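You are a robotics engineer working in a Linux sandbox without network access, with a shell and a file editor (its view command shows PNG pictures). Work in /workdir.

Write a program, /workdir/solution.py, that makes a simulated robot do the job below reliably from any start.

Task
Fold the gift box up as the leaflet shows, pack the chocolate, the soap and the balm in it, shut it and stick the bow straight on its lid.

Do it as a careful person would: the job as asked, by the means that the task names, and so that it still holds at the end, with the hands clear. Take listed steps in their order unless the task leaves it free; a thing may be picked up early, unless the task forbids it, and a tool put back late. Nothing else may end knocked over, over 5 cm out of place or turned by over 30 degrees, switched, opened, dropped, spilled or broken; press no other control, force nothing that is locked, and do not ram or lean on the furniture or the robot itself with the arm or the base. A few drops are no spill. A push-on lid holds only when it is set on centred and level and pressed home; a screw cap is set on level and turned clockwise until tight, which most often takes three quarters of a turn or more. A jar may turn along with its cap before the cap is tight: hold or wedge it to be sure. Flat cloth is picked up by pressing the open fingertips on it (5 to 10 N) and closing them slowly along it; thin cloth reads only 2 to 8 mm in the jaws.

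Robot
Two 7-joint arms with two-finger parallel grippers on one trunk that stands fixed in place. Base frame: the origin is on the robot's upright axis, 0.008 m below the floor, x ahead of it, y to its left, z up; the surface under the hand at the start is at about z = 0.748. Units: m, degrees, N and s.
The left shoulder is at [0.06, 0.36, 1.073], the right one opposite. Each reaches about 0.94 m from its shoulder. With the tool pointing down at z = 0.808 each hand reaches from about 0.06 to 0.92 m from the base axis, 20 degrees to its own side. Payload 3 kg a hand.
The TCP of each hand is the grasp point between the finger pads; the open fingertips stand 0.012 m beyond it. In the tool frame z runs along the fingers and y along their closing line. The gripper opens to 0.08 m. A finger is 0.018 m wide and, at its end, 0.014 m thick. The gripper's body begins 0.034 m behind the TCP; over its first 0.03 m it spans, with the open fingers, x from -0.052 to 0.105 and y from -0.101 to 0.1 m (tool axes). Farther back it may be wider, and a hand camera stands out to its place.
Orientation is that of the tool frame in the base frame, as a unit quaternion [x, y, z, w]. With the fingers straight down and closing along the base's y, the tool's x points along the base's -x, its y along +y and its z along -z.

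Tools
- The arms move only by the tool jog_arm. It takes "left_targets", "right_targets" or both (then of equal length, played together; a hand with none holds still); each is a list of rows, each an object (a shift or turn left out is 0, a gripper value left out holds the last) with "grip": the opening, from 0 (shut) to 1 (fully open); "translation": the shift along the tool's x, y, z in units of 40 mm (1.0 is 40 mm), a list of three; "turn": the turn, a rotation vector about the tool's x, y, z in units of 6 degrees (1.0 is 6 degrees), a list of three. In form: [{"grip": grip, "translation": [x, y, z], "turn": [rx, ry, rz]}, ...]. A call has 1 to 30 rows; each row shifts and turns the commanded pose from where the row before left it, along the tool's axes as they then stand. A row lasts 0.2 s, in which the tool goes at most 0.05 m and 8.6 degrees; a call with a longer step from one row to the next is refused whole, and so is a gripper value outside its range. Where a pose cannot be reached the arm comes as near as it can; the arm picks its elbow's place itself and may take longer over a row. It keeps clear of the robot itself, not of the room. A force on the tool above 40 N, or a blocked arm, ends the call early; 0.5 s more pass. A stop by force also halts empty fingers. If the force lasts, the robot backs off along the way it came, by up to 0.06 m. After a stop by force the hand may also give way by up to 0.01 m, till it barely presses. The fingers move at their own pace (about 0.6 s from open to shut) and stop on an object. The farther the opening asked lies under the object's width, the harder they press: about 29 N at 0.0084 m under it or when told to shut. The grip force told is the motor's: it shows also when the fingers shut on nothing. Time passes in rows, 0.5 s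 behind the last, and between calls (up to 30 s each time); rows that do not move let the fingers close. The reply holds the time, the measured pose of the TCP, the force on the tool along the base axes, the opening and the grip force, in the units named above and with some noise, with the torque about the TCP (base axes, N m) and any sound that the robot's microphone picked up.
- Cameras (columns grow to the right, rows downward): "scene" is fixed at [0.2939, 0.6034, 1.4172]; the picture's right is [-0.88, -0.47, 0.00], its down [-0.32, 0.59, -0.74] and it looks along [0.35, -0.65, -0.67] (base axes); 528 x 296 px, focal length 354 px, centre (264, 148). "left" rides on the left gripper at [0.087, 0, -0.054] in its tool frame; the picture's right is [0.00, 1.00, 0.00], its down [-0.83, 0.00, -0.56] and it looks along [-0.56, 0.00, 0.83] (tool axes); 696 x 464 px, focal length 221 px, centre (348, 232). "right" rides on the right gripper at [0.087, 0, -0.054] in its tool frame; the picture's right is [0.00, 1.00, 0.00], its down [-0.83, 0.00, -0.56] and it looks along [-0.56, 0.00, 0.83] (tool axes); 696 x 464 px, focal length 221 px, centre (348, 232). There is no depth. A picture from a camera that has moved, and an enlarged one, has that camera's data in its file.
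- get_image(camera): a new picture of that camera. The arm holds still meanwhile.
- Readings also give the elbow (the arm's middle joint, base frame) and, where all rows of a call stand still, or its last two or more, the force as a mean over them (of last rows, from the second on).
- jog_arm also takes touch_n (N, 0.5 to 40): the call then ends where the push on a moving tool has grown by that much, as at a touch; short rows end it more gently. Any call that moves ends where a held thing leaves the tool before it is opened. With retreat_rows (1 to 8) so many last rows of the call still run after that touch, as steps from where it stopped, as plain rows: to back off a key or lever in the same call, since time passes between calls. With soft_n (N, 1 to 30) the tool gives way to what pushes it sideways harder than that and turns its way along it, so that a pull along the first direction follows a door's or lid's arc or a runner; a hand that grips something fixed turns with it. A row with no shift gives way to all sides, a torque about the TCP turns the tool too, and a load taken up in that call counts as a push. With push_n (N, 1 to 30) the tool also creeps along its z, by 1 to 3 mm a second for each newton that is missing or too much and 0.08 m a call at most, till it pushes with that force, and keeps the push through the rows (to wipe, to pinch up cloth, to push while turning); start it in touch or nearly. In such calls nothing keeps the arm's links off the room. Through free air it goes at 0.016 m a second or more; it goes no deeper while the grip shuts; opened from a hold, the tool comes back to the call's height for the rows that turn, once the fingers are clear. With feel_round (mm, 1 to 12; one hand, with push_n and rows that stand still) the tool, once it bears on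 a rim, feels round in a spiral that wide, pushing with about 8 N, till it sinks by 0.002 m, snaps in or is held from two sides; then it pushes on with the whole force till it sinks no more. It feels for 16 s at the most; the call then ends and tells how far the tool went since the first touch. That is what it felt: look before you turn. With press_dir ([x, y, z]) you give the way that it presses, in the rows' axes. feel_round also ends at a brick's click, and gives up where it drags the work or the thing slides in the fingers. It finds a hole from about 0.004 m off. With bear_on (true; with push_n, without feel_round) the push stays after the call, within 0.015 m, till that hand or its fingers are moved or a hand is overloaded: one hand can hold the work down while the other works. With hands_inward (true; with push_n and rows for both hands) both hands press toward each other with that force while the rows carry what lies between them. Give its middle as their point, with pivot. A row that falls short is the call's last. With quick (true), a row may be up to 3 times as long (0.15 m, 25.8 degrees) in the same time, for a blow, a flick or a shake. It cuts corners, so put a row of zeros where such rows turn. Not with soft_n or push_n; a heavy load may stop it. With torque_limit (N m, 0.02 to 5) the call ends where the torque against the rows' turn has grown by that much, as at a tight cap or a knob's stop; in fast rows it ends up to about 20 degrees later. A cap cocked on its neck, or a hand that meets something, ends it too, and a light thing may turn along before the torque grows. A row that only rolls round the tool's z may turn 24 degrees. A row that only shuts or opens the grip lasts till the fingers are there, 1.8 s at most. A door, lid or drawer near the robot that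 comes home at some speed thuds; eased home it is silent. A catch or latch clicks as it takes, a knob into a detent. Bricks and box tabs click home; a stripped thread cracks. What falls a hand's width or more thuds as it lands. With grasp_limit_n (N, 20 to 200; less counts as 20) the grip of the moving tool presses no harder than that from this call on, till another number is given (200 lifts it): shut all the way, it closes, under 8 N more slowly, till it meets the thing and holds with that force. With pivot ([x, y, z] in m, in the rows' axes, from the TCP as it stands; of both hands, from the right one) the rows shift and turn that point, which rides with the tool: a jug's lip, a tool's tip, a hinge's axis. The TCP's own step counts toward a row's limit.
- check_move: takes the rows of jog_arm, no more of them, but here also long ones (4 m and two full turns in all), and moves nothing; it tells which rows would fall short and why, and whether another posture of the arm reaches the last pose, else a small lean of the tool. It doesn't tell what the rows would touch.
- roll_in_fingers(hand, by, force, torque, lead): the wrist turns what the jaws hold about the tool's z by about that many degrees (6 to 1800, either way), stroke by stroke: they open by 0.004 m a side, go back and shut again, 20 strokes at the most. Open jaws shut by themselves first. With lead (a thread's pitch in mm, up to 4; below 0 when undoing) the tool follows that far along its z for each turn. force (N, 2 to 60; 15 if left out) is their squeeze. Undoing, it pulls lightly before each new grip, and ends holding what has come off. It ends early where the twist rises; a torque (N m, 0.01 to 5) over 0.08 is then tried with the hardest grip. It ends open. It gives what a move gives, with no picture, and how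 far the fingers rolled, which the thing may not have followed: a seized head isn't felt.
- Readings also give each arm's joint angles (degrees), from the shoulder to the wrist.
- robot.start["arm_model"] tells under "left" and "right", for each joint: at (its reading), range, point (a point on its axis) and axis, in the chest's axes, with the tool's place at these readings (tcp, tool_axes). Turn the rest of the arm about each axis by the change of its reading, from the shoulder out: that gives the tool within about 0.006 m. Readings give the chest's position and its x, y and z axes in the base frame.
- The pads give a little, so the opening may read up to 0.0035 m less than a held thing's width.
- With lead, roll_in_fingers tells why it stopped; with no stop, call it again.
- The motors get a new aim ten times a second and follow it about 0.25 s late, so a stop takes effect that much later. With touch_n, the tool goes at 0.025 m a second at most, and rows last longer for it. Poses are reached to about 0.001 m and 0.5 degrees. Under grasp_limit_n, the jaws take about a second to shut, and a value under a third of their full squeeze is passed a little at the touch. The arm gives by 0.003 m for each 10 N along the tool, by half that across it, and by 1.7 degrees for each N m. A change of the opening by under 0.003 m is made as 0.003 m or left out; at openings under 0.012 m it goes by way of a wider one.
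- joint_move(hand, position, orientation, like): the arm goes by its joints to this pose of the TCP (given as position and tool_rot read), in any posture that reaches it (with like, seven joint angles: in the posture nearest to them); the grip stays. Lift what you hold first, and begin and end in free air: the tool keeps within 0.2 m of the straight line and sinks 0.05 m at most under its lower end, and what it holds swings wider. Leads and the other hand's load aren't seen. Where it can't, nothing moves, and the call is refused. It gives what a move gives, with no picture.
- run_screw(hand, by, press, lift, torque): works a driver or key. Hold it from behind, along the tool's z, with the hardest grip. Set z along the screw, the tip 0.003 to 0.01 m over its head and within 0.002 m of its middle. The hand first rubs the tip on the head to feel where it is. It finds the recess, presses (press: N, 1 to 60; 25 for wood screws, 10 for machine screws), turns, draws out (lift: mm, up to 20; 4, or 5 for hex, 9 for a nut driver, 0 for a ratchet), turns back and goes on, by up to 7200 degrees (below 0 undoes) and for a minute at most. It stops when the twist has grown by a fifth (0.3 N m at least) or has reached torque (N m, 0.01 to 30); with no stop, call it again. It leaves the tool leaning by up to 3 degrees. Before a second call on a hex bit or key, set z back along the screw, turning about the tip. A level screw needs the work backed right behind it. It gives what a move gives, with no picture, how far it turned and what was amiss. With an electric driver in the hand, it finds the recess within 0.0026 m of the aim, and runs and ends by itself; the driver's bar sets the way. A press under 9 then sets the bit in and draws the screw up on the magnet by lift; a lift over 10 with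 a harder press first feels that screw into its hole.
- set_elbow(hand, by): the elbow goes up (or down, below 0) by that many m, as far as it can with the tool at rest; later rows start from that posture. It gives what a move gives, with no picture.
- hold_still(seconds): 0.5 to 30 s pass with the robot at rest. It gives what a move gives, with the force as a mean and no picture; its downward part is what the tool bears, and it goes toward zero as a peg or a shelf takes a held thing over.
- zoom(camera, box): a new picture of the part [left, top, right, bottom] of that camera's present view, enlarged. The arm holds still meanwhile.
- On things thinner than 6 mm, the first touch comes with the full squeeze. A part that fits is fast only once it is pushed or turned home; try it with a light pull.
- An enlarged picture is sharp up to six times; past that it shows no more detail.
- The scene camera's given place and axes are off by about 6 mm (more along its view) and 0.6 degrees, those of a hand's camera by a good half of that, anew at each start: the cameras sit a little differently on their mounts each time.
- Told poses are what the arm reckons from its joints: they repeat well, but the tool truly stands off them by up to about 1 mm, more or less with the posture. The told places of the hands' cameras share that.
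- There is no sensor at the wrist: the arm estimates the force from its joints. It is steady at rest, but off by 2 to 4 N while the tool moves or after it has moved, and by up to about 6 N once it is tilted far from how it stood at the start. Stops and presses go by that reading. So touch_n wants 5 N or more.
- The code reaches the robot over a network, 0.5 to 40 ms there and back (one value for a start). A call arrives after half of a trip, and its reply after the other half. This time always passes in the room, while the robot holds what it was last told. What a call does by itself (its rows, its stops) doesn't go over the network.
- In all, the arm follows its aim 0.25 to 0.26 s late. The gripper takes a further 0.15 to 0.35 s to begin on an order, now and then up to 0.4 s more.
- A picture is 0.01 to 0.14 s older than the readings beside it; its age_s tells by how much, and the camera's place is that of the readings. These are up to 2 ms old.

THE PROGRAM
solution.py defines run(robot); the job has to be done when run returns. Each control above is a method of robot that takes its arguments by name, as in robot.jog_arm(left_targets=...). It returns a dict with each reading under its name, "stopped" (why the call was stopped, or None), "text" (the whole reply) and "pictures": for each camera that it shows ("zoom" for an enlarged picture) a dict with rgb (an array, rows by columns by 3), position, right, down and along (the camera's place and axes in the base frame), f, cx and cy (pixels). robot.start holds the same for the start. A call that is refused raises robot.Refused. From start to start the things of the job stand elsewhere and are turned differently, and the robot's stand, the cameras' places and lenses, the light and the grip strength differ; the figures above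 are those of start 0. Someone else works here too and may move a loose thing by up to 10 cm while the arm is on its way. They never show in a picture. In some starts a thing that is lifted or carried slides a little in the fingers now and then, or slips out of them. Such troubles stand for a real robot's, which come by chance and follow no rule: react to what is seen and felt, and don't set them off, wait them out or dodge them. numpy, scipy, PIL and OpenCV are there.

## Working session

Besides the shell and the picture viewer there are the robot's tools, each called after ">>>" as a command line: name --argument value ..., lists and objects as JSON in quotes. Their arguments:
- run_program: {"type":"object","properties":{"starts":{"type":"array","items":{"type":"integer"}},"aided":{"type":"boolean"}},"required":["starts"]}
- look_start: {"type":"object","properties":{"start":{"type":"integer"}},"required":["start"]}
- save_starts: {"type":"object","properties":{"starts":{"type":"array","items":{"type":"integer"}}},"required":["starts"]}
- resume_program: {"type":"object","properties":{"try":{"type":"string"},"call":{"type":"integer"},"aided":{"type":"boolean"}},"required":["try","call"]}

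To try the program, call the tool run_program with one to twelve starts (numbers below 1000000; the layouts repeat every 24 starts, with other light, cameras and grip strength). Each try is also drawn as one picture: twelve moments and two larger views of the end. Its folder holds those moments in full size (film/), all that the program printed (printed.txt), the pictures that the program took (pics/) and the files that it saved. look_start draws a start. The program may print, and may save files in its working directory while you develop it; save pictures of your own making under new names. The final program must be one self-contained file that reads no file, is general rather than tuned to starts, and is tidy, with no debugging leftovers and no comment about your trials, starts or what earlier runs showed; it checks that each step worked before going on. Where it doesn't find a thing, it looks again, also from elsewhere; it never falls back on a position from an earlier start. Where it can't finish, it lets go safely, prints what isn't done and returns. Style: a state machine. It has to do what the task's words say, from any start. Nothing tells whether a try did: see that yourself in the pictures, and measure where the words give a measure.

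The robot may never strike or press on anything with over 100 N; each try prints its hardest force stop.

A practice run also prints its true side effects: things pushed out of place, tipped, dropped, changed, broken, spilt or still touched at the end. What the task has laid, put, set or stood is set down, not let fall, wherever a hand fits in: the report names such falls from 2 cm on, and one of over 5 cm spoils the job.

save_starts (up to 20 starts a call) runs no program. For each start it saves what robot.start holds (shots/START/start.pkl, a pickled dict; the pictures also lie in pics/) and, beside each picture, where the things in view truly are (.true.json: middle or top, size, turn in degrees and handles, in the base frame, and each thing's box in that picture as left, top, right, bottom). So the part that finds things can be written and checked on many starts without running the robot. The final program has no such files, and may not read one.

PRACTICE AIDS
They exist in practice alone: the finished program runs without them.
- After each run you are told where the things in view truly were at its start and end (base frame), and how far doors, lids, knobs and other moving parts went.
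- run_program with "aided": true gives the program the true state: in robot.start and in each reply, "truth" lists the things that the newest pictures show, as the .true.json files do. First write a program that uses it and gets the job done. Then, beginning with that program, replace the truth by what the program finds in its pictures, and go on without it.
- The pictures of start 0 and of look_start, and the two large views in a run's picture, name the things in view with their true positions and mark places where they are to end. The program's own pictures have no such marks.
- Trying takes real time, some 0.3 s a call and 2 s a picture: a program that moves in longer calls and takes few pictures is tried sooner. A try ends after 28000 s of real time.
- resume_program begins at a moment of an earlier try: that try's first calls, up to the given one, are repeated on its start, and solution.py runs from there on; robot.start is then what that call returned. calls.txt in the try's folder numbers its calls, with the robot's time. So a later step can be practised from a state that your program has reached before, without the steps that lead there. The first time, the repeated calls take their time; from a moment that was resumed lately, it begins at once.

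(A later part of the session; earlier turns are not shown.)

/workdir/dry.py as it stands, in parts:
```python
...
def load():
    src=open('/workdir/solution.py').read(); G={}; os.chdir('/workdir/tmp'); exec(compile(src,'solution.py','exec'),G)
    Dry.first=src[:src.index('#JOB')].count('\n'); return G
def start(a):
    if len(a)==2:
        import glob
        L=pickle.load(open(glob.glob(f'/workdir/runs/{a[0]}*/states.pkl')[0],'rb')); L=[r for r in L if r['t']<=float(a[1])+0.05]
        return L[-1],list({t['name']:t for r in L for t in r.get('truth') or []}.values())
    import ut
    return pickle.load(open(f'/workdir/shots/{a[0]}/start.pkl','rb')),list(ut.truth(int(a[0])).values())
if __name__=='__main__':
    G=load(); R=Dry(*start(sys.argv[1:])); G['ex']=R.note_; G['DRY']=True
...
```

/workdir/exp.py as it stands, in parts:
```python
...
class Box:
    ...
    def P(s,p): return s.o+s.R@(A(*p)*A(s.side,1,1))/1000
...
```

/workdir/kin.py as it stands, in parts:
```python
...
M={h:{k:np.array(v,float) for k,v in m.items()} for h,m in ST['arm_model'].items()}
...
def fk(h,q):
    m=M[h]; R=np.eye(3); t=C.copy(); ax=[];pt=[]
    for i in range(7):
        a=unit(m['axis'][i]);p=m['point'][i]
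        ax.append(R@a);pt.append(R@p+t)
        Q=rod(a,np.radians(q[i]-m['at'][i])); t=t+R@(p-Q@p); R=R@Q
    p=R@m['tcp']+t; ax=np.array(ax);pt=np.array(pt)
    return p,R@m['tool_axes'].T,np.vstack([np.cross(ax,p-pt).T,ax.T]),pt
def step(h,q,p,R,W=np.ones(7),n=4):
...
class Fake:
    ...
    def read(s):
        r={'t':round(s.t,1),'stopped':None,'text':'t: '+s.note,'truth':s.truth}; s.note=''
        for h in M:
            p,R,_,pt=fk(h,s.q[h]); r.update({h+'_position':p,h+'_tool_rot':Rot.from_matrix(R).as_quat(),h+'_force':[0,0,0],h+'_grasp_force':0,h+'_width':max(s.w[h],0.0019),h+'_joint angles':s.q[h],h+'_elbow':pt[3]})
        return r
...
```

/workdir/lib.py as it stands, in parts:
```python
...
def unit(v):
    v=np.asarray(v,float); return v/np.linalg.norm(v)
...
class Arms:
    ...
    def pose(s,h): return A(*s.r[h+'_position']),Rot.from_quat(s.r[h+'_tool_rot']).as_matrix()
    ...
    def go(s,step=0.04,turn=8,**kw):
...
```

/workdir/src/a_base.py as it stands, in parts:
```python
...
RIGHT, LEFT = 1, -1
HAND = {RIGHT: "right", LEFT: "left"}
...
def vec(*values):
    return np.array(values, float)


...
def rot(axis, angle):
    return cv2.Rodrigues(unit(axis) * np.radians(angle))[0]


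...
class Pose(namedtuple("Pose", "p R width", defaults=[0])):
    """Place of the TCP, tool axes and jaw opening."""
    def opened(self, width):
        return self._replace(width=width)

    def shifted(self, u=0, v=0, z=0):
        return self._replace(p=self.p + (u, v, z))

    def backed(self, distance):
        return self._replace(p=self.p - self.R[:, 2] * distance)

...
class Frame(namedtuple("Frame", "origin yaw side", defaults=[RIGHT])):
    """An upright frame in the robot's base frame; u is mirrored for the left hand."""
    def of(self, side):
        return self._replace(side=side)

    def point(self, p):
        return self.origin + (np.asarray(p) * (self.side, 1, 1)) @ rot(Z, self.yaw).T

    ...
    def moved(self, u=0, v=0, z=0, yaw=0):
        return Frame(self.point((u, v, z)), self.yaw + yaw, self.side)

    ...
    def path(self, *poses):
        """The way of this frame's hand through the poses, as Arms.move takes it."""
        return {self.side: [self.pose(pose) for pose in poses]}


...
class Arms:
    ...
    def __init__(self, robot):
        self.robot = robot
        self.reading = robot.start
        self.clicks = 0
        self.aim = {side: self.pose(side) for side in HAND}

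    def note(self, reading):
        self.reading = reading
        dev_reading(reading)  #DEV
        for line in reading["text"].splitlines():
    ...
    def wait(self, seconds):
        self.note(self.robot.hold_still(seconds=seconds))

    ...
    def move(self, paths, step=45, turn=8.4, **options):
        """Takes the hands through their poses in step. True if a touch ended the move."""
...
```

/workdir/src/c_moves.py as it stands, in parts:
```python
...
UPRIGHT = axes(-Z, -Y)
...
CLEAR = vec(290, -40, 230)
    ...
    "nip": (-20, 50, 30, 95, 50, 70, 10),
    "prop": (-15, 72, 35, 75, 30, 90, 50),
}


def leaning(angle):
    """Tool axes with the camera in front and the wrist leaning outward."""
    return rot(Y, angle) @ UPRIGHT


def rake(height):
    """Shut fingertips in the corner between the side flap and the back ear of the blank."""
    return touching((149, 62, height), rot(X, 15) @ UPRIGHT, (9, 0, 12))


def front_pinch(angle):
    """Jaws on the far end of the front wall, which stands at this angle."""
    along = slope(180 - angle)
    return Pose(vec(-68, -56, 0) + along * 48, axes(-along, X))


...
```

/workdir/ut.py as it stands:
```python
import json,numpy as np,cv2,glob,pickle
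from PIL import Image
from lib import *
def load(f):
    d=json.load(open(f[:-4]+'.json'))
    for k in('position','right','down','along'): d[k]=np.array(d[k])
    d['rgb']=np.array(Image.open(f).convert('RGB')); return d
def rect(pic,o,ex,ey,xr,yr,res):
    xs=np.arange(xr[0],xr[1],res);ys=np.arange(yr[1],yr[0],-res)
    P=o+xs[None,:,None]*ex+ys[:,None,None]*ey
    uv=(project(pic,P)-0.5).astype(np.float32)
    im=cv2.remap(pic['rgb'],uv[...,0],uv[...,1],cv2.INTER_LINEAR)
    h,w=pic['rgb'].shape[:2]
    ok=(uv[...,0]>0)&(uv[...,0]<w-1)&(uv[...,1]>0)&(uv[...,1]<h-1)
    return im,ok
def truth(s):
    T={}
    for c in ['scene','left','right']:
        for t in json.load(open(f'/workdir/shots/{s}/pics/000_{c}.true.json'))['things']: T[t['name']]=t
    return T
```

```bash
cd /workdir && cat runs/033*/log.txt | cut -c1-170; cat runs/039*/log.txt | cut -c1-170;  cat runs/051*/log.txt | cut -c1-190
```

```text
b141 41.1 b=143 f=21 lid=-4 rbe=-6 ro=-2 | 0,4,45 y-1 t6 R[117.9,-47.5,119.6]F[0,2,1]w1.9J[-63,96,69,139,25,12,-190]
b 45.7 b=83 f=14 lid=-1 rbe=-1 ro=0 | -1,7,0 y0 t0 
f90 52.7 f=87 | -1,6,0 y0 t0 L[69.0,-53.0,54.7]F[-2,0,13]w1.8J[9,33,28,124,-32,30,-30]
f 56.0 b=79 f=48 | -1,17,0 y0 t0 
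pinch 64.5 f=51 | 0,0,0 y0 t0 L[-60.3,-85.4,36.5]F[1,0,0]w1.9J[-50,57,60,144,-152,42,34]
hold 66.2 f=90 | 1,0,0 y0 t0 L[-59.2,-56.2,47.3]F[1,-3,11]w1.9J[-44,53,58,133,-67,30,-28]
[0.559 0.072 0.739] -92.0
fe 82.6 rfe=138 | 1,0,0 y0 t0 R[81.4,-28.3,44.3]F[2,-1,1]w0.0J[30,33,2,125,138,40,15]
be 87.7 b=92 rbe=91 rfe=80 | 0,0,0 y0 t0 R[101.8,47.0,43.5]F[1,-1,1]w32.3
be 95.7 rbe=130 | -2,0,0 y1 t0 R[83.2,46.6,42.8]F[8,2,1]w20.6J[23,44,-1,113,117,59,10]
off 97.8 b=83 rbe=76 | -1,0,0 y0 t0 
pinch 172.0 b=87 f=89 rbe=90 rfe=90 ri=90 ro=90 rt=89 | 0,0,0 y0 t0 R[-59.7,-56.7,46.7]F[1,-1,0]w1.8J[-22,57,56,120,-69,32,-9]
fe 186.6 lfe=136 | 0,0,0 y0 t0 L[80.4,-28.9,43.6]F[-1,1,-2]w0.0J[-9,31,22,134,113,41,12]
be 198.2 b=89 lbe=129 lfe=79 | -1,1,0 y0 t0 L[82.6,27.3,41.7]F[-1,0,0]w0.0J[-12,43,18,118,81,57,19]
off 200.1 lbe=75 | -1,1,0 y0 t0 
under 202.4  | 0,3,17 y0 t18 L[218.1,-35.7,21.3]F[0,0,2]w0.0
scoop 203.9 li=11 lo=15 lt=12 | -1,3,0 y-1 t0 
up 208.3 b=87 lfe=89 li=6 lo=85 | -1,2,0 y0 t0 
rel 210.0 li=1 lo=42 lt=6 | -1,2,0 y0 t0 
105 217.5 lbe=89 li=9 lo=89 lt=94 | 0,1,0 y0 t0 L[73.7,0.2,59.2]F[0,-3,2]w38.2
shut 223.5 li=108 lt=73 | 1,2,0 y0 t0 L[84.3,0.0,35.9]F[0,-4,6]w6.4 R[-58.5,-55.2,46.4]F[-2,1,6]w1.9
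pre 356.6 b=90 lw=52 lo=90 lt=94 lid=-24 rbe=90 ri=90 rw=51 ro=90 rt=89 tuck=57 | 0,0,0 y0 t0 L[-131.5,97.7,146.3]F[-1,1,-1]w49.9J[-24,57,28,84,51,84,23] R[130.7,97.7,146.4]F[0,-3,-2]w49.8J[
in 358.6 li=85 lw=112 rw=113 | -1,0,0 y0 t0 L[-72.1,84.5,152.4]F[-2,1,-3]w49.9J[-21,55,30,88,54,79,22] R[72.0,84.0,152.4]F[2,-2,-2]w49.9J[-16,69,46,75,40,70,34]
roll 361.5 lw=108 lid=-1 rw=119 | 0,-3,0 y-1 t0 L[-68.2,41.8,158.8]F[0,0,0]w51.5 R[67.9,42.5,159.7]F[1,-2,0]w43.5
roll 363.7 lid=23 rw=109 | 0,-3,0 y-1 t0 L[-63.9,3.2,145.8]F[0,0,2]w54.7 R[63.9,3.4,144.8]F[1,-2,-2]w56.8
roll 365.9 lw=106 lid=49 rfe=90 rw=107 | 0,-2,0 y-1 t0 L[-63.3,-29.1,115.1]F[-1,-1,0]w56.5J[-25,31,40,127,67,38,-45] R[62.8,-29.4,115.5]F[1,-2,-1]w56.8J[-27,52,58,119,38,21,-23]
out 367.4 lw=88 rw=88 | -2,-3,0 y-2 t0 L[-91.3,-28.9,115.4]F[-1,1,0]w56.3 R[90.7,-29.0,115.2]F[-1,-2,-2]w56.8
down 375.4  | -2,-3,0 y-2 t0 L[-90.8,-49.1,78.3]F[0,0,2]w56.3J[-27,34,39,130,69,37,-52] R[90.5,-49.4,78.5]F[0,-2,1]w56.8J[-30,55,57,123,38,18,-28]
off 378.6  | -2,-3,0 y-2 t0 
stop 385.6 f=89 | 0,0,0 y0 t0 L[59.6,74.8,39.6]F[-2,2,0]w0.0J[-20,64,34,85,33,64,50]
cup(141.1, 57) 391.8  | 0,0,0 y0 t0 R[29.6,-41.0,154.0]F[-1,2,2]w75.8
cup(142.1, 75) 392.6 lid=52 tuck=74 | 0,0,0 y0 t0 R[29.5,-36.2,138.6]F[0,0,3]w75.7
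cup(143.1, 95) 393.6 tuck=93 | 0,1,0 y0 t0 R[29.8,-28.2,128.1]F[2,-1,3]w75.8
cup(144.1, 113) 395.5 tuck=112 | 0,1,0 y0 t0 R[30.2,-24.2,117.0]F[1,-1,2]w60.0
cup(145.1, 113) 396.9 lid=54 | 0,1,0 y0 t0 R[30.0,-34.1,109.4]F[0,0,2]w35.4
cup(151, 113) 398.1 lid=61 | 0,1,0 y0 t0 R[30.3,-37.4,101.2]F[0,-1,3]w33.0
cup(158, 110) 398.8 lid=68 tuck=109 | 0,1,0 y0 t0 R[30.3,-41.1,92.1]F[1,1,4]w33.0J[0,52,52,107,-100,52,18]
free 400.2 tuck=104 | 0,0,0 y0 t0 R[30.2,-59.6,93.8]F[0,1,2]w45.0
p168 401.4 lid=77 tuck=100 | 0,0,0 y0 t0 R[29.9,-64.1,77.4]F[1,1,4]w45.0
p176 402.5 lid=82 tuck=97 | 0,0,0 y0 t0 R[30.7,-66.4,68.9]F[3,-1,14]w46.1
p180 403.2  | 0,0,0 y0 t0 R[30.9,-66.7,67.9]F[6,-1,25]w47.5
p182 404.4  | 0,0,0 y0 t0 R[30.8,-66.1,67.2]F[8,-1,31]w48.3
held 410.9  | 0,0,0 y0 t0 R[31.0,-66.0,67.2]F[8,-1,30]w48.3
172 412.5  | 0,0,0 y1 t0 R[30.5,-66.6,70.4]F[1,0,1]w45.0
off 414.8  | 0,0,0 y1 t0 
w 421.2  | 0,0,0 y1 t0 
w 425.8  | 0,0,0 y1 t0 
w 430.3  | 0,0,0 y1 t0 
```

```bash
cd /workdir && python3 - <<'E'
import ut
for k in range(24):
    T=ut.truth(k); b=T.get('gift board')
    print(k,T['gift box']['centre'],T['gift box']['yaw'],b and (b['centre'],b['yaw']),[n for n in T if not n.startswith('gift box') and n not in('soap','balm','bow','chocolate','gift board')],T['chocolate']['centre'],T['chocolate']['yaw'])
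E
```

```text
0 [0.557, 0.116, 0.749] -117.0 ([0.587, -0.263, 0.752], -2.0) [] [0.628, -0.334, 0.764] -2.0
1 [0.582, 0.228, 0.731] -92.0 ([0.667, -0.147, 0.734], 100.0) [] [0.728, -0.093, 0.746] 100.0
2 [0.564, 0.259, 0.732] -102.0 None [] [0.559, -0.088, 0.747] -95.0
3 [0.592, 0.191, 0.742] -92.0 None [] [0.597, -0.226, 0.757] -82.0
4 [0.582, 0.233, 0.744] -92.0 None [] [0.572, -0.167, 0.759] -105.0
5 [0.632, 0.195, 0.735] -72.0 None [] [0.581, -0.19, 0.75] -80.0
6 [0.598, 0.089, 0.746] -93.0 None [] [0.616, -0.305, 0.761] -97.0
7 [0.611, 0.29, 0.739] -119.0 ([0.652, -0.107, 0.742], -94.0) [] [0.579, -0.146, 0.754] -94.0
8 [0.588, 0.176, 0.743] -76.0 None [] [0.544, -0.227, 0.758] -113.0
9 [0.591, 0.204, 0.732] -109.0 ([0.619, -0.152, 0.735], -92.0) [] [0.548, -0.192, 0.747] -92.0
10 [0.603, 0.24, 0.749] -92.0 ([0.626, -0.123, 0.752], -83.0) [] [0.561, -0.175, 0.764] -83.0
11 [0.606, 0.251, 0.739] -84.0 None [] [0.599, -0.227, 0.754] -81.0
12 [0.595, 0.128, 0.749] -102.0 None [] [0.609, -0.24, 0.764] -87.0
13 [0.629, 0.231, 0.743] -62.0 ([0.671, -0.133, 0.746], -96.0) [] [0.596, -0.168, 0.758] -96.0
14 [0.595, 0.267, 0.743] -103.0 ([0.64, -0.118, 0.746], -89.0) [] [0.571, -0.162, 0.758] -89.0
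15 [0.627, 0.254, 0.738] -68.0 ([0.683, -0.118, 0.741], -93.0) [] [0.611, -0.157, 0.753] -93.0
16 [0.619, 0.119, 0.748] -118.0 ([0.666, -0.214, 0.751], -94.0) [] [0.593, -0.252, 0.763] -94.0
17 [0.584, 0.095, 0.746] -75.0 ([0.662, -0.203, 0.749], -85.0) [] [0.595, -0.252, 0.761] -85.0
18 [0.65, 0.252, 0.75] -67.0 ([0.698, -0.1, 0.753], 77.0) [] [0.776, -0.073, 0.765] 77.0
19 [0.6, 0.074, 0.739] -84.0 None [] [0.636, -0.328, 0.754] -71.0
20 [0.624, 0.213, 0.741] -89.0 ([0.705, -0.12, 0.744], -83.0) [] [0.641, -0.172, 0.756] -83.0
21 [0.58, 0.16, 0.74] -86.0 ([0.693, -0.141, 0.743], -82.0) [] [0.63, -0.194, 0.755] -82.0
22 [0.625, 0.227, 0.738] -83.0 ([0.742, -0.146, 0.741], -83.0) [] [0.678, -0.197, 0.753] -83.0
23 [0.594, 0.216, 0.732] -89.0 None [] [0.755, -0.047, 0.747] 95.0
```

```bash
cd /workdir && sed -i "s/true_frame('gift board').point(\[(a \* 85, b \* 140, 4)/true_frame('chocolate').moved(-43.5, 69.5).point([(a * 85, b * 140, -8)/" src/b_aided.py && python3 build.py aided && time python3 dry2.py 19 -g
```

```text
62 slide l.f+t/table:-4 l.f-t/table:-4 r.f+t/table:-4 r.f-t/table:-4
66 slide l.f+t/table:-3 l.f-t/table:-3 r.f+t/table:-3 r.f-t/table:-3
84 fold_walls r.body/table:22
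89 fold_walls l.f-t/table:-15
90 fold_walls l.f-t/table:-4
95 fold_walls r.body/table:22
99 fold_walls rJ7:0
103 fold_walls rJ7:2
114 fold_walls r.cam/table:23
130 hold_front lJ5:0 lJ6:2 r.body/table:-2
135 hold_front l.SHORT:-68 lJ4:2 lJ6:0
136 hold_front l.SHORT:-122 lJ4:4 lJ6:0
137 hold_front l.SHORT:-122 lJ4:6 lJ6:0
141 hold_front l.SHORT:-2 lJ4:3 lJ6:0
158 fold_ears l.block/table:10 r.block/table:10
161 fold_ears l.block/table:10 l.body/lw:4 r.block/table:10 r.body/rw:4
167 fold_ears l.block/table:10 r.block/table:10
179 raise_side r.block/table:25
182 raise_side r.block/table:28
212 lock_side arms.fore/fore:-3
213 lock_side arms.fore/fore:-8
215 lock_side arms.fore/fore:-8 l.body/li:-3 l.body/lo:-0 l.body/lt:-3 r.body/ri:-3 r.body/ro:0 r.body/rt:-3
217 lock_side arms.fore/fore:-8 l.body/li:-6 l.body/lo:-3 l.body/lt:-6 r.body/ri:-6 r.body/ro:-3 r.body/rt:-6
221 lock_side arms.fore/fore:-8 l.body/li:4 l.body/lt:4 r.body/ri:4 r.body/rt:4
250 fold_tuck l.body/table:10
268 fold_tuck l.body/tuck:4
274 fold_tuck r.body/table:19
310 pack r.block/lid:3 r.body/li:4 r.body/lo:4 r.body/lt:4 r.body/ri:3 r.body/ro:3 r.body/rt:3
313 pack r.block/lid:3 r.body/li:4 r.body/lo:4 r.body/lt:4 r.body/ri:3 r.body/ro:3 r.body/rt:3
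326 fold_wings r.block/table:25 r.body/table:-29 r.f-k/table:-2
345 fold_wings rJ6:7
346 fold_wings rJ6:7
347 fold_wings rJ6:7
389 shut l.f+/lbe:-0
t 389
real	0m10.085s
user	0m9.990s
sys	0m0.049s
```

```bash
cd /workdir && cat > opt.py <<'E'
"""opt.py [hand [phase..]] : best 'like' postures for the phases in tmp/phases.pkl (from dry2.py)"""
import os; os.environ['OMP_NUM_THREADS']=os.environ['OPENBLAS_NUM_THREADS']='1'
import sys,pickle,numpy as np,kin
from lib import *
LIM=kin.LIM
def fk(h,q):
    m=kin.M[h]; N=len(q); R=np.tile(np.eye(3),(N,1,1)); t=np.tile(kin.C,(N,1)); ax=[];pt=[]
    for i in range(7):
        a=unit(m['axis'][i]);p=m['point'][i]; ax.append(R@a); w=R@p+t; pt.append(w)
        K=np.array([[0,-a[2],a[1]],[a[2],0,-a[0]],[-a[1],a[0],0]]); th=np.radians(q[:,i]-m['at'][i])[:,None,None]
        R=R@(np.eye(3)+np.sin(th)*K+(1-np.cos(th))*(K@K)); t=w-R@p
    p=R@m['tcp']+t; ax=np.stack(ax,1);pt=np.stack(pt,1)
    return p,R@m['tool_axes'].T,np.concatenate([np.cross(ax,p[:,None]-pt),ax],2).transpose(0,2,1),pt
def step(h,q,p,R,n=2):
    for _ in range(n):
        p0,R0,J,pt=fk(h,q); e=np.c_[p-p0,Rot.from_matrix(R@R0.transpose(0,2,1)).as_rotvec()]; w=np.ones_like(q)
        for _ in range(2):
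            Jw=J*w[:,None]; dq=np.degrees((Jw.transpose(0,2,1)@np.linalg.solve(Jw@J.transpose(0,2,1)+1e-5*np.eye(6),e[...,None]))[...,0])
            bad=((q+dq<LIM[:,0])|(q+dq>LIM[:,1]))
            if not bad.any(): break
            w[bad]=0
        q=np.clip(q+dq*np.minimum(1,12/(np.abs(dq).max(1,keepdims=True)+1e-9)),LIM[:,0],LIM[:,1])
    return q,np.linalg.norm(e,axis=1),pt
def cands(h,pose,n=1500,gap=22):
    q=np.random.default_rng(0).uniform(LIM[:,0],LIM[:,1],(n,7)); q,e,_=step(h,q,pose[0][None],pose[1][None],45)
    q=q[(e<1e-3)&(np.minimum(q-LIM[:,0],LIM[:,1]-q).min(1)>5)&(np.abs(q[:,0])<110)&(np.abs(q[:,2])<125)]; out=[]
    for c in q:
        if all(np.linalg.norm(c-o)>gap for o in out): out.append(c)
    return np.round(np.array(out))
def run(h,PH,likes):
    K,L=len(PH),len(likes); like=np.repeat(likes,K,0); n=max(len(p['poses']) for p in PH)
    at=lambda i,j:np.concatenate([np.array([p['poses'][min(i,len(p['poses'])-1)][j] for p in PH])]*L)
    q=like.copy(); P,R=at(0,0),at(0,1)
    for _ in range(8):
        q,e,_=step(h,q,P,R,3); v=np.linalg.svd(fk(h,q)[2])[2][:,-1]; q=q+v*np.clip(((like-q)*v).sum(1,keepdims=True),-8,8)
    q,e,_=step(h,q,P,R,3); q0=q; sg=1 if h=='left' else -1
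    o=np.concatenate([np.array([p['o'] for p in PH])]*L); M={}
    def m(k,v): M[k]=np.minimum(M.get(k,1e9),v)
    for i in range(n):
        qo=q; P=at(i,0); q,e,pt=step(h,q,P,at(i,1),3)
        m('lim',np.minimum(q-LIM[:,0],LIM[:,1]-q).min(1)); m('dq',-np.abs(q-qo).max(1)); m('err',-e*1000)
        m('low',(np.minimum(pt[:,3,2]+np.maximum(0,0.3-pt[:,3,0]),pt[:,4,2]+np.maximum(0,0.33-pt[:,4,0]))-o[:,2])*1000); m('far',870-pt[:,4,0]*1000)
        m('side',(sg*(pt[:,3:5,1]-P[:,1:2])).min(1)*1000+np.maximum(0,sg*(P[:,1]-o[:,1]))*1000); m('elb',sg*pt[:,3,1]*1000); m('j4',q[:,3])
    return {k:v.reshape(L,K).min(1) for k,v in M.items()},q0.reshape(L,K,7),q.reshape(L,K,7)
def cost(M):
    f=lambda k,want,s:(np.maximum(0,want-M[k])/s)**2
    return f('lim',22,8)+f('dq',-14,10)+f('err',-2,5)+f('low',150,25)+f('far',120,30)+f('side',210,45)+f('elb',300,50)+f('j4',55,15)
def swing(h,a,b):
    f=np.linspace(0,1,7)[:,None,None,None,None]; q=a[None,:,None]+(b[None,None]-a[None,:,None])*f; p=fk(h,q.reshape(-1,7))[0].reshape(*q.shape[:-1],3)
    d=p-p[0]; return -d[...,2].min((0,3))*1000,np.linalg.norm(d,axis=-1).max((0,3))*1000,np.abs(q[-1]-q[0]).max((2,3))
def hand(h):
    D=pickle.load(open('tmp/phases.pkl','rb')); D=[D[k][h] for k in D]; out=[]
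    end=np.array([[d[0]['q'][-1] for d in D]]); tot=np.zeros(1); hist=[[]]
    for j in range(1,len(D[0])):
        PH=[d[j] for d in D]; mid=np.mean([p['poses'][0][0] for p in PH],0)
        likes=cands(h,(mid,PH[0]['poses'][0][1])); M,q0,q1=run(h,PH,likes); c=cost(M); k=np.argsort(c)[:25]
        dip,dev,dq=swing(h,end,q0[k]); T=tot[:,None]+c[k][None]+(np.maximum(0,dip-30)/25)**2+(np.maximum(0,dev-120)/60)**2+(dq/200)**2
        b=T.argmin(0); tot=T.min(0); end=q1[k]
        hist=[hist[p]+[f"{h[0]} {PH[0]['at'][1]} {tuple(int(x) for x in likes[i])} "+' '.join(f'{n}{v[i]:.0f}' for n,v in M.items())+f' | dip{dip[p,n]:.0f} dev{dev[p,n]:.0f} dq{dq[p,n]:.0f}'] for n,(p,i) in enumerate(zip(b,k))]
    return '\n'.join(hist[tot.argmin()])
if __name__=='__main__':
    from multiprocessing import Pool
    print(*Pool(2).map(hand,['left','right']),sep='\n')
E
time python3 dry2.py | grep -E "survey|slide|fold_walls|^t"; python3 - <<'E'
import pickle,numpy as np
D=pickle.load(open('/workdir/tmp/phases.pkl','rb'))
for k in D: print(k,np.round(D[k]['left'][1]['o'][:2]*1000),np.round(D[k]['left'][2]['o'][:2]*1000),end='; ')
E
```

```text
52 survey arms.fore/fore:-50(s7 x1) arms.fore/wr:-41(s7 x2) r.SHORT:-7(s18 x1) rJ7:0(s16 x5)
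61 slide arms.fore/wr:-40(s7 x1) r.SHORT:-74(s18 x3) rJ7:8(s16 x2)
62 slide r.SHORT:-86(s18 x3)
66 slide r.SHORT:-101(s15 x3) rJ2:5(s15 x1) rJ4:8(s15 x1)
69 slide r.SHORT:-116(s15 x1) rJ2:5(s15 x1) rJ4:8(s15 x1)
84 fold_walls l.SHORT:-359(s18 x10) lJ1:4(s7 x1) lJ2:4(s17 x4) lJ4:0(s3 x15) lJ5:0(s7 x1) lJ6:1(s4 x10) r.SHORT:-255(s15 x1) rJ2:7(s15 x1) rJ4:8(s15 x1)
89 fold_walls l.SHORT:-364(s18 x9) lJ1:4(s7 x1) lJ2:0(s23 x4) lJ4:0(s3 x9) lJ5:0(s7 x2) lJ6:1(s8 x8)
90 fold_walls l.SHORT:-364(s18 x9) lJ1:4(s7 x1) lJ2:0(s4 x4) lJ4:0(s3 x7) lJ5:0(s7 x2) lJ6:1(s8 x8)
94 fold_walls l.SHORT:-189(s18 x11) lJ1:2(s7 x1) lJ2:4(s4 x4) lJ4:0(s3 x13) lJ5:0(s7 x1) lJ6:0(s23 x9)
95 fold_walls r.SHORT:-243(s15 x1) rJ2:7(s15 x1) rJ4:8(s15 x1)
96 fold_walls r.SHORT:-243(s15 x1) rJ2:7(s15 x1) rJ4:8(s15 x1)
99 fold_walls arms.fore/fore:-1(s0 x1) l.SHORT:-334(s18 x8) lJ1:2(s7 x1) lJ2:0(s2 x6) lJ4:0(s13 x13) lJ5:0(s7 x2) lJ6:0(s2 x9) r.SHORT:-257(s15 x8) rJ2:0(s2 x13) rJ4:8(s15 x1) rJ7:0(s5 x18)
103 fold_walls arms.fore/fore:-0(s0 x1) l.SHORT:-330(s18 x6) lJ1:1(s7 x1) lJ2:0(s3 x6) lJ4:0(s13 x4) lJ5:0(s7 x1) lJ6:0(s23 x11) r.SHORT:-254(s15 x9) rJ2:0(s2 x14) rJ4:8(s15 x1) rJ7:0(s2 x22)
107 fold_walls l.SHORT:-342(s18 x8) lJ1:0(s7 x1) lJ2:0(s3 x6) lJ4:0(s13 x4) lJ5:4(s7 x2) lJ6:0(s23 x11) r.SHORT:-150(s15 x1) rJ2:0(s2 x14) rJ4:8(s15 x1) rJ7:2(s2 x8)
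110 fold_walls l.SHORT:-278(s10 x11) lJ1:4(s7 x1) lJ2:1(s23 x5) lJ4:0(s10 x5) lJ5:7(s7 x1) lJ6:0(s17 x11) r.SHORT:-158(s15 x1) rJ2:7(s15 x1) rJ4:8(s15 x1)
113 fold_walls r.SHORT:-158(s15 x1) rJ2:7(s15 x1) rJ4:8(s15 x1)
114 fold_walls r.SHORT:-194(s15 x1) rJ2:7(s15 x1) rJ4:8(s15 x1)
117 fold_walls arms.fore/body:-1(s2 x1) l.SHORT:-393(s8 x11) lJ2:1(s23 x4) lJ3:0(s4 x8) lJ4:0(s10 x3) lJ6:0(s23 x11)
122 fold_walls l.SHORT:-214(s3 x9) lJ1:5(s7 x1) lJ2:2(s3 x2) lJ3:0(s4 x9) lJ6:0(s8 x11)
123 fold_walls l.SHORT:-214(s3 x9) lJ1:6(s7 x1) lJ2:2(s3 x2) lJ3:1(s5 x1) lJ6:0(s8 x10)
124 fold_walls l.SHORT:-268(s3 x9) lJ2:2(s3 x2) lJ3:4(s5 x1) lJ4:3(s10 x4) lJ6:0(s8 x10)
t 395
0 [555. 155.] [555.  40.]; 1 [555. 235.] [555.  95.]; 2 [555. 321.] [555. 181.]; 3 [555. 205.] [555.  65.]; 4 [555. 250.] [555. 110.]; 5 [556. 248.] [555. 108.]; 6 [557. 106.] [562.  40.]; 7 [555. 262.] [555. 122.]; 8 [555. 194.] [555.  54.]; 9 [555. 214.] [555.  74.]; 10 [559. 253.] [555. 113.]; 11 [555. 208.] [555.  68.]; 12 [555. 174.] [555.  40.]; 13 [563. 242.] [560. 102.]; 14 [555. 245.] [555. 105.]; 15 [556. 250.] [556. 110.]; 16 [558. 156.] [567.  40.]; 17 [555. 169.] [555.  40.]; 18 [566. 290.] [566. 150.]; 19 [555. 137.] [555.  40.]; 20 [572. 256.] [574. 116.]; 21 [555. 237.] [555.  97.]; 22 [555. 231.] [564.  91.]; 23 [555. 275.] [555. 135.]; 
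real	0m40.390s
user	1m17.927s
sys	0m0.209s
```

```bash
cd /workdir && python3 - <<'E'
import re
p='src/d_job.py'; s=open(p).read()
s=s.replace('''        for R in (rot(Z, 50) @ UPRIGHT, rot(Z, -40) @ rot(X, 20) @ UPRIGHT):
            self.both(Pose(vec(150, 0, 240), R))
            self.eyes.look(LEFT, RIGHT)
''','''        around = Frame(self.box.origin * (0, 1, 1) + (540, -40, 0), -90)
        for R in (rot(Z, 50) @ UPRIGHT, rot(Z, -25) @ rot(X, 20) @ UPRIGHT):
            view = Pose(vec(170, 0, 240), R, 80)
            self.arms.move(around.of(LEFT).path(view) | around.path(view))
            self.eyes.look(LEFT, RIGHT)
''')
s=s.replace('''        start, edge = self.box, self.eyes.edge
''','''        start, edge = self.box, self.eyes.edge
        if np.linalg.norm(start.point(rake(0).p) - self.arms.shoulder[RIGHT]) > 870:
            return self.turn_blank
''')
s=s.replace('''    def slide(self):
''','''    def turn_blank(self):
        dev_shape(self, off=1)  #DEV
        self.arms.move({RIGHT: [self.arms.aim[RIGHT].shifted(v=-200)]})
        way = [self.box.moved(-110, 60, yaw=-angle).moved(110, -60) for angle in range(0, 25, 4)]
        self.arms.move({LEFT: [self.box.pose(rake(height)) for height in (90, 8)]})
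        self.arms.move({LEFT: [self.box.pose(rake(-4))]}, step=4)
        self.arms.move({LEFT: [at.pose(rake(-3)) for at in way]}, step=10)
        self.eyes.box = way[-1]
        self.arms.move({LEFT: [self.box.pose(rake(60).shifted(v=10))]})
        dev_state(self, "turned")  #DEV
        self.go(LEFT, Pose(vec(150, 0, 220), UPRIGHT))
        self.eyes.look(LEFT)
        return self.slide

    def slide(self):
''')
s=s.replace('''        self.arms.move(
            self.box.of(LEFT).path(front_pinch(60).backed(62).shifted(u=68, z=60).opened(50),
                                   low.backed(52).opened(50))
            | self.box.path(Pose(vec(200, 100, 200), leaning(45), 60),
                            wing.backed(70).opened(60)))
''','''        self.prepare(RIGHT, "lid", wing.R)
        self.prepare(LEFT, "front", front_pinch(70).R, vec(20, -80, 200))
        self.go(RIGHT, wing.backed(70).opened(60))
        self.go(LEFT, front_pinch(40).backed(52).opened(50), low.backed(45).opened(50))
''')
s=s.replace('def prepare(self, side, posture, R):','def prepare(self, side, posture, R, where=CLEAR):').replace('pose(Pose(CLEAR, R))\n','pose(Pose(where, R))\n')
s=s.replace('beside_board(72, 275)','beside_board(72, 255)').replace('beside_board(80, 135)','beside_board(80, 125)').replace('POSTURES[posture]','POSTURES[posture, side]')
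open(p,'w').write(s)
p='src/a_base.py'; s=open(p).read()
s=s.replace('''        self.aim = {side: self.pose(side) for side in HAND}

''','''        self.aim = {side: self.pose(side) for side in HAND}
        chest, model = vec(*robot.start["chest position"]), robot.start["arm_model"]
        self.shoulder = {side: (chest + model[HAND[side]]["point"][1]) * 1000 for side in HAND}

''',1)
open(p,'w').write(s)
p='src/c_moves.py'; s=open(p).read()
s=s.replace('''    "prop": (-15, 72, 35, 75, 30, 90, 50),
}
''','''    "prop": (-15, 72, 35, 75, 30, 90, 50),
    "lid": (-30, 60, 40, 120, 25, 30, -60),
    "front": (9, 33, 28, 124, -32, 30, -30),
}
POSTURES = {(n, s): v for n, v in POSTURES.items() for s in HAND}
''')
open(p,'w').write(s)
E
python3 -c "
import kin; print(kin.M['right']['point'][:3])"; python3 dry2.py | grep -E "survey|slide|turn_b|^t"; time python3 opt.py
```

```text
[[ 0.06   -0.36    0.    ]
 [ 0.06   -0.36    0.    ]
 [-0.0776 -0.3708  0.2842]]
l hold_front (-91, -21, 68, 149, 91, 45, -189) lim0 dq-19 err-7 low211 far337 side-152 elb76 j4124 | dip109 dev415 dq265
l hold_front (-84, -6, 63, 145, 76, 67, 42) lim22 dq-16 err-3 low179 far279 side111 elb277 j4105 | dip12 dev18 dq178
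l fold_tuck (-93, 59, 99, 136, -59, 77, -50) lim21 dq-17 err-2 low296 far273 side111 elb425 j496 | dip142 dev175 dq87
l fold_wings (-98, 82, 84, 125, -17, 74, -61) lim8 dq-24 err-11 low202 far223 side106 elb223 j491 | dip21 dev46 dq68
l insert_wings (-88, 63, 72, 119, 12, 83, 39) lim18 dq-9 err-0 low195 far196 side235 elb535 j479 | dip61 dev67 dq72
l shut (-81, 39, 67, 120, 17, 82, 53) lim24 dq-10 err-0 low166 far197 side240 elb457 j483 | dip12 dev13 dq44
r hold_front (10, 1, 19, 140, 113, 33, 42) lim4 dq-28 err-9 low181 far237 side122 elb105 j455 | dip150 dev310 dq191
r hold_front (-22, -5, 38, 140, 26, 42, -93) lim32 dq-10 err-0 low226 far341 side155 elb228 j497 | dip2 dev8 dq97
r fold_tuck (-75, 29, 96, 136, -37, 54, 46) lim24 dq-13 err-0 low221 far163 side81 elb184 j458 | dip75 dev85 dq144
r fold_wings (-82, 75, 83, 136, -10, 48, -59) lim6 dq-22 err-14 low202 far223 side101 elb113 j490 | dip22 dev24 dq109
r insert_wings (-76, 63, 76, 130, 20, 60, 39) lim16 dq-11 err-0 low186 far196 side241 elb389 j484 | dip66 dev69 dq78
r shut (-79, 59, 100, 150, -104, 60, -4) lim21 dq-10 err-0 low242 far420 side79 elb230 j491 | dip39 dev65 dq108
r shut (-72, 43, 95, 134, -50, 62, 54) lim13 dq-16 err-0 low231 far117 side103 elb248 j438 | dip11 dev18 dq60multiprocessing.pool.RemoteTraceback: 
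"""
Traceback (most recent call last):
  File "/workdir/dry2.py", line 42, in one
    G['run'](R); return k,R.warn,R.t,R.phases
    ~~~~~~~~^^^
  File "solution.py", line 815, in run
    TRUTH, ANG, _last, _ST, _LOOKS = {}, {}, {}, open('states.pk', 'wb'), open('looks.pk', 'wb')
              ^^^^^^^^^^
  File "solution.py", line 374, in __init__
    @property
    
  File "solution.py", line 114, in __init__
KeyError: 'chest position'
"""

The above exception was the direct cause of the following exception:

Traceback (most recent call last):
  File "/workdir/dry2.py", line 46, in <module>
    res=Pool().map(one,[(k,geom) for k in ks]); W=collections.defaultdict(dict)
KeyError: 'chest position'

real	0m11.692s
user	0m18.168s
sys	0m0.531s
```

```bash
cd /workdir && sed -i "s/R.warn=\[\]; R.geom=geom;/R.warn=[]; R.geom=geom; R.start.update({n:kin.ST[n] for n in('chest position','arm_model')});/" dry2.py && python3 dry2.py | grep -E "survey|slide|turn_b|^t"; python3 - <<'E'
s=open('/workdir/opt.py').read()
s=s.replace("def m(k,v): M[k]=np.minimum(M.get(k,1e9),v)","def m(k,v): M.setdefault(k,[]).append(v)")
s=s.replace("return {k:v.reshape(L,K).min(1) for k,v in M.items()},","M={k:np.array(v).reshape(n,L,K) for k,v in M.items()}; W={'@':M['lim'].min(2).argmin(0),'/':np.full(L,n),'s':M['lim'].min(0).argmin(1),'dq@':M['dq'].min(2).argmin(0)}\n    return {**{k:v.min((0,2)) for k,v in M.items()},**W},")
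open('/workdir/opt.py','w').write(s)
E
python3 opt.py
```

```text
t 402
l fold_walls (-89, 55, 103, 156, -85, 56, -14) lim0 dq-36 err-106 low189 far341 side-43 elb76 j4100 @72 /93 s0 dq@86 | dip161 dev209 dq110
l hold_front (56, -61, -93, 151, -79, 21, -71) lim8 dq-15 err-2 low157 far337 side119 elb551 j4123 @6 /50 s3 dq@3 | dip112 dev181 dq195
l hold_front (68, -57, -90, 153, 2, 25, 90) lim7 dq-12 err-0 low138 far306 side152 elb412 j4108 @104 /115 s19 dq@110 | dip0 dev60 dq149
l fold_tuck (89, -68, -80, 135, -65, 84, -46) lim19 dq-15 err-1 low288 far270 side114 elb451 j495 @8 /36 s16 dq@21 | dip-0 dev15 dq70
l fold_wings (-30, 17, 8, 122, 48, 93, -114) lim21 dq-25 err-13 low257 far202 side17 elb138 j489 @41 /42 s0 dq@32 | dip-0 dev212 dq142
l insert_wings (-61, 32, 40, 117, 39, 96, 15) lim34 dq-9 err-0 low226 far187 side198 elb447 j478 @43 /59 s10 dq@5 | dip12 dev49 dq127
l shut (-29, 18, 10, 118, 40, 94, 33) lim39 dq-10 err-0 low185 far185 side222 elb363 j481 @13 /24 s20 dq@13 | dip8 dev8 dq56
r fold_walls (50, 18, -41, 140, 105, 96, -43) lim1 dq-15 err-0 low181 far183 side222 elb64 j460 @42 /68 s0 dq@6 | dip69 dev115 dq125
r hold_front (26, 0, 0, 142, 110, 35, 43) lim7 dq-14 err-1 low181 far237 side109 elb89 j463 @7 /142 s2 dq@127 | dip60 dev62 dq192
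r hold_front (-38, -7, 53, 140, 30, 44, -97) lim32 dq-17 err-8 low225 far339 side162 elb246 j499 @1 /36 s19 dq@34 | dip4 dev22 dq103
r fold_tuck (-71, 58, 97, 133, -61, 73, 60) lim16 dq-13 err-0 low222 far158 side84 elb212 j456 @18 /160 s23 dq@14 | dip64 dev101 dq164
r fold_wings (-83, 75, 83, 136, -10, 49, -60) lim6 dq-22 err-14 low203 far223 side100 elb115 j492 @38 /42 s2 dq@26 | dip14 dev47 dq125
r insert_wings (-76, 61, 76, 130, 21, 61, 38) lim18 dq-11 err-0 low189 far196 side239 elb397 j485 @15 /59 s2 dq@5 | dip62 dev67 dq78
r shut (-81, 60, 100, 151, -104, 60, -5) lim21 dq-10 err-0 low242 far420 side79 elb238 j493 @0 /44 s19 dq@5 | dip40 dev66 dq110
r shut (-76, 29, 96, 136, -37, 53, 45) lim16 dq-16 err-0 low231 far118 side101 elb243 j438 @20 /87 s22 dq@16 | dip20 dev25 dq66
```

```bash
cd /workdir && python3 - <<'E'
p='src/d_job.py'; s=open(p).read()
s=s.replace('''        self.go(RIGHT, wing.backed(70).opened(60))
        self.go(LEFT, front_pinch(40)''','''        self.go(LEFT, front_pinch(40)''')
s=s.replace('''        self.go(LEFT, low.shifted(z=210), step=30)
''','''        self.go(LEFT, low.shifted(z=60), step=30)
        self.eyes.box = self.beside_board(72, 255, 575)
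        self.arms.move(self.box.of(LEFT).path(low.shifted(z=210))
                       | self.box.path(wing.backed(70).opened(60)), step=30)
''')
s=s.replace('''        self.eyes.box = self.beside_board(72, 255)
        carry(raised(self.box, 142, 2, 40, 0), step=15)
        self.arms.wait(10)''','''        self.arms.wait(12)''')
s=s.replace('def beside_board(self, depth, room):','def beside_board(self, depth, room, x0):').replace('x + depth, 555','x + depth, x0').replace('beside_board(80, 125)','beside_board(80, 125, 570)')
s=s.replace('''        self.go(LEFT, front_pinch(51).backed(90).opened(30))''','''        self.go(LEFT, front_pinch(51).backed(40).opened(30),
                Pose(vec(20, -80, 200), front_pinch(85).R, 30))''')
s=s.replace('''        self.both(rest.backed(50).opened(30))''','''        self.both(rest.backed(50).opened(30), Pose(vec(240, 20, 200), leaning(45), 30))''')
open(p,'w').write(s)
E
cat > opt1.py <<'E'
from opt import *
np.set_printoptions(linewidth=200)
h={'l':'left','r':'right'}[sys.argv[1]]; j=int(sys.argv[2])
D=pickle.load(open('tmp/phases.pkl','rb')); ks=list(D); PH=[D[k][h][j] for k in D]; mid=np.mean([p['poses'][0][0] for p in PH],0)
likes=cands(h,(mid,PH[0]['poses'][0][1])); M,q0,q1=run(h,PH,likes); c=cost(M)
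print(h,PH[0]['at'])
for i in np.argsort(c)[:int((sys.argv[3:] or [4])[0])]: print(f'{c[i]:.0f}',tuple(int(x) for x in likes[i]),' '.join(f'{n}{v[i]:.0f}' for n,v in M.items()),np.round(q1[i].mean(0)).astype(int))
E
sed -i "s/m('lim',np.minimum(q-LIM\[:,0\],LIM\[:,1\]-q).min(1));/m('lim',np.minimum(q-LIM[:,0],LIM[:,1]-q).min(1)); JJ.append(np.minimum(q-LIM[:,0],LIM[:,1]-q).reshape(L,K,7).min(1));/; s/; M={}$/; M={}; JJ=[]/; s/W={'@'/W={'J':np.min(JJ,0).argmin(1)+1,'@'/" opt.py
python3 dry2.py | grep -E "survey|slide|turn_b|^t"; for a in "l 1" "r 1" "l 2" "r 2" "l 3"; do python3 opt1.py $a; done
```

```text
t 403
left (103, 'fold_walls')
2548 (92, -56, -77, 156, -86, 58, -14) lim0 dq-36 err-251 low189 far298 side-80 elb88 j4106 J1 @6 /97 s2 dq@88 [ 88 -35 -99 136 -46  55 -72]
2560 (80, -32, -68, 157, -72, 35, -19) lim0 dq-36 err-251 low112 far298 side-86 elb42 j492 J1 @7 /97 s0 dq@88 [ 59   4 -76 133 -81  11 -27]
2563 (96, 19, -85, 134, -150, -28, 80) lim0 dq-36 err-251 low193 far297 side-108 elb49 j492 J1 @0 /97 s0 dq@88 [  17   15  -36  128 -138  -15   32]
3153 (-89, 55, 103, 156, -85, 56, -14) lim0 dq-36 err-280 low189 far324 side-42 elb80 j498 J1 @74 /97 s17 dq@88 [-79  19  65 137 -31  44 -82]
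right (102, 'fold_walls')
11 (-73, 92, 78, 147, 6, 16, 2) lim0 dq-13 err-2 low158 far197 side288 elb230 j436 J2 @33 /69 s10 dq@11 [ -63   65   78  134   55   34 -136]
12 (-69, 72, 82, 143, 51, 25, -30) lim0 dq-13 err-1 low166 far193 side288 elb227 j435 J2 @46 /69 s1 dq@11 [ -63   65   78  134   55   35 -136]
12 (-66, 60, 80, 142, 65, 35, -38) lim0 dq-13 err-1 low166 far189 side288 elb222 j434 J2 @46 /69 s14 dq@14 [ -63   65   78  134   56   35 -136]
13 (-61, 46, 75, 140, 77, 48, -44) lim0 dq-13 err-5 low171 far185 side288 elb218 j432 J2 @46 /69 s5 dq@14 [ -63   64   77  134   57   36 -137]
left (148, 'hold_front')
6 (60, -67, -94, 147, -84, 27, -68) lim10 dq-12 err-0 low149 far318 side119 elb558 j4119 J2 @10 /50 s2 dq@4 [ 86 -76 -82 134 -62  76 -51]
12 (59, -84, -92, 147, -92, 42, -67) lim0 dq-11 err-0 low145 far314 side119 elb575 j4118 J2 @41 /50 s23 dq@11 [ 89 -92 -78 133 -72  90 -47]
14 (-88, 22, 55, 129, -129, -24, 1) lim0 dq-21 err-7 low168 far328 side104 elb498 j4114 J6 @0 /50 s2 dq@14 [-97  57  96 136 -48  62 -60]
95 (80, 37, -102, 148, 99, 58, -185) lim7 dq-12 err-0 low198 far326 side-159 elb56 j4118 J7 @7 /50 s2 dq@13 [  90   26  -99  136   48   61 -129]
right (149, 'hold_front')
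22 (7, 2, 18, 139, 108, 34, 43) lim9 dq-19 err-1 low179 far228 side119 elb107 j457 J5 @7 /142 s2 dq@65 [ 31  -2 -17 138  21  42  -1]
24 (25, 2, 0, 140, 109, 35, 44) lim11 dq-16 err-1 low178 far228 side108 elb93 j456 J5 @7 /142 s2 dq@127 [ 51  -3 -36 138  20  42   0]
29 (49, 2, -24, 140, 109, 36, 44) lim12 dq-16 err-1 low175 far229 side92 elb72 j454 J5 @7 /142 s2 dq@127 [ 87  -7 -72 139  12  40   6]
34 (67, 3, -42, 140, 109, 37, 44) lim12 dq-16 err-1 low171 far230 side82 elb55 j453 J5 @7 /142 s2 dq@127 [106  29 -95 135  54  59 -23]
left (149, 'hold_front')
5 (-73, -2, 54, 144, 75, 63, 43) lim24 dq-15 err-1 low180 far278 side110 elb275 j4102 J4 @3 /115 s0 dq@22 [-18  -4  13 139  21  48 -20]
6 (71, -56, -91, 151, 4, 25, 89) lim6 dq-11 err-0 low139 far305 side150 elb409 j4105 J1 @104 /115 s19 dq@111 [ 80 -41 -84 138 -33  52  19]
7 (-43, -1, 25, 144, 75, 61, 43) lim24 dq-11 err-0 low185 far271 side99 elb252 j4101 J4 @3 /115 s0 dq@22 [ -3  -4  -3 139  20  48 -19]
7 (-110, 38, 94, 148, 40, 32, 63) lim6 dq-14 err-1 low167 far290 side129 elb310 j4104 J6 @7 /115 s0 dq@22 [-47  -5  41 139  24  49 -22]
```

```bash
cd /workdir && cat > tr.py <<'E'
from opt import *
h={'l':'left','r':'right'}[sys.argv[1]]; j=int(sys.argv[2]); k=int(sys.argv[3]); st=int(sys.argv[4])
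P=pickle.load(open('tmp/phases.pkl','rb'))[k][h][j]
q=np.array([eval(sys.argv[5]) if len(sys.argv)>5 else P['like']],float); q,_,_=step(h,q,P['poses'][0][0][None],P['poses'][0][1][None],30)
for i,(p,R) in enumerate(P['poses']):
    q,e,pt=step(h,q,p[None],R[None],3)
    if i%st==0: print(i,*[np.round(x).astype(int).tolist() for x in(p*1000,R[:,2]*10,R[:,0]*10,q[0],pt[0,3]*100)],round(e[0]*1000))
E
python3 tr.py l 1 2 6 "(-89, 55, 103, 156, -85, 56, -14)" | tr -d ' '
```

```text
0[413,298,932][3,0,-9][0,10,0][-109,61,106,167,-88,56,-21][5,64,125]0
6[356,207,769][9,0,-4][0,10,0][-31,52,48,170,-161,104,62][34,45,122]5
12[395,209,774][10,0,-3][0,10,0][-21,48,42,166,-160,107,69][34,40,124]0
18[430,220,873][10,0,-3][0,10,0][-50,22,75,171,-151,82,69][21,41,136]0
24[473,233,954][10,0,-3][0,10,0][-95,30,111,169,-154,64,54][12,50,136]0
30[473,233,889][10,0,-3][0,10,0][-59,12,80,165,-155,66,73][17,39,138]0
36[473,233,820][10,0,-3][0,10,0][-28,29,45,162,-162,82,71][27,40,132]0
42[473,233,777][10,0,-3][0,10,0][-13,36,31,158,-164,89,75][31,37,129]0
48[473,233,774][10,0,-3][0,10,0][-13,36,30,158,-164,89,76][31,37,128]0
54[473,233,779][10,0,-3][0,10,0][-13,35,31,158,-163,89,76][30,37,129]0
60[473,233,777][10,0,-3][0,10,0][-13,36,31,158,-164,89,76][31,37,129]0
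66[475,233,769][9,0,-4][0,10,0][-14,33,31,156,-162,77,75][29,37,130]0
72[501,233,775][4,0,-9][0,10,0][-12,27,19,137,-118,11,30][27,38,132]2
78[502,233,776][4,0,-9][0,10,0][1,26,6,135,-118,5,33][27,34,132]46
84[470,251,827][5,0,-8][0,10,0][-10,12,20,146,-140,13,56][21,36,136]2
90[506,398,941][1,0,-10][0,10,0][-76,4,74,153,-7,16,-86][15,39,139]155
```

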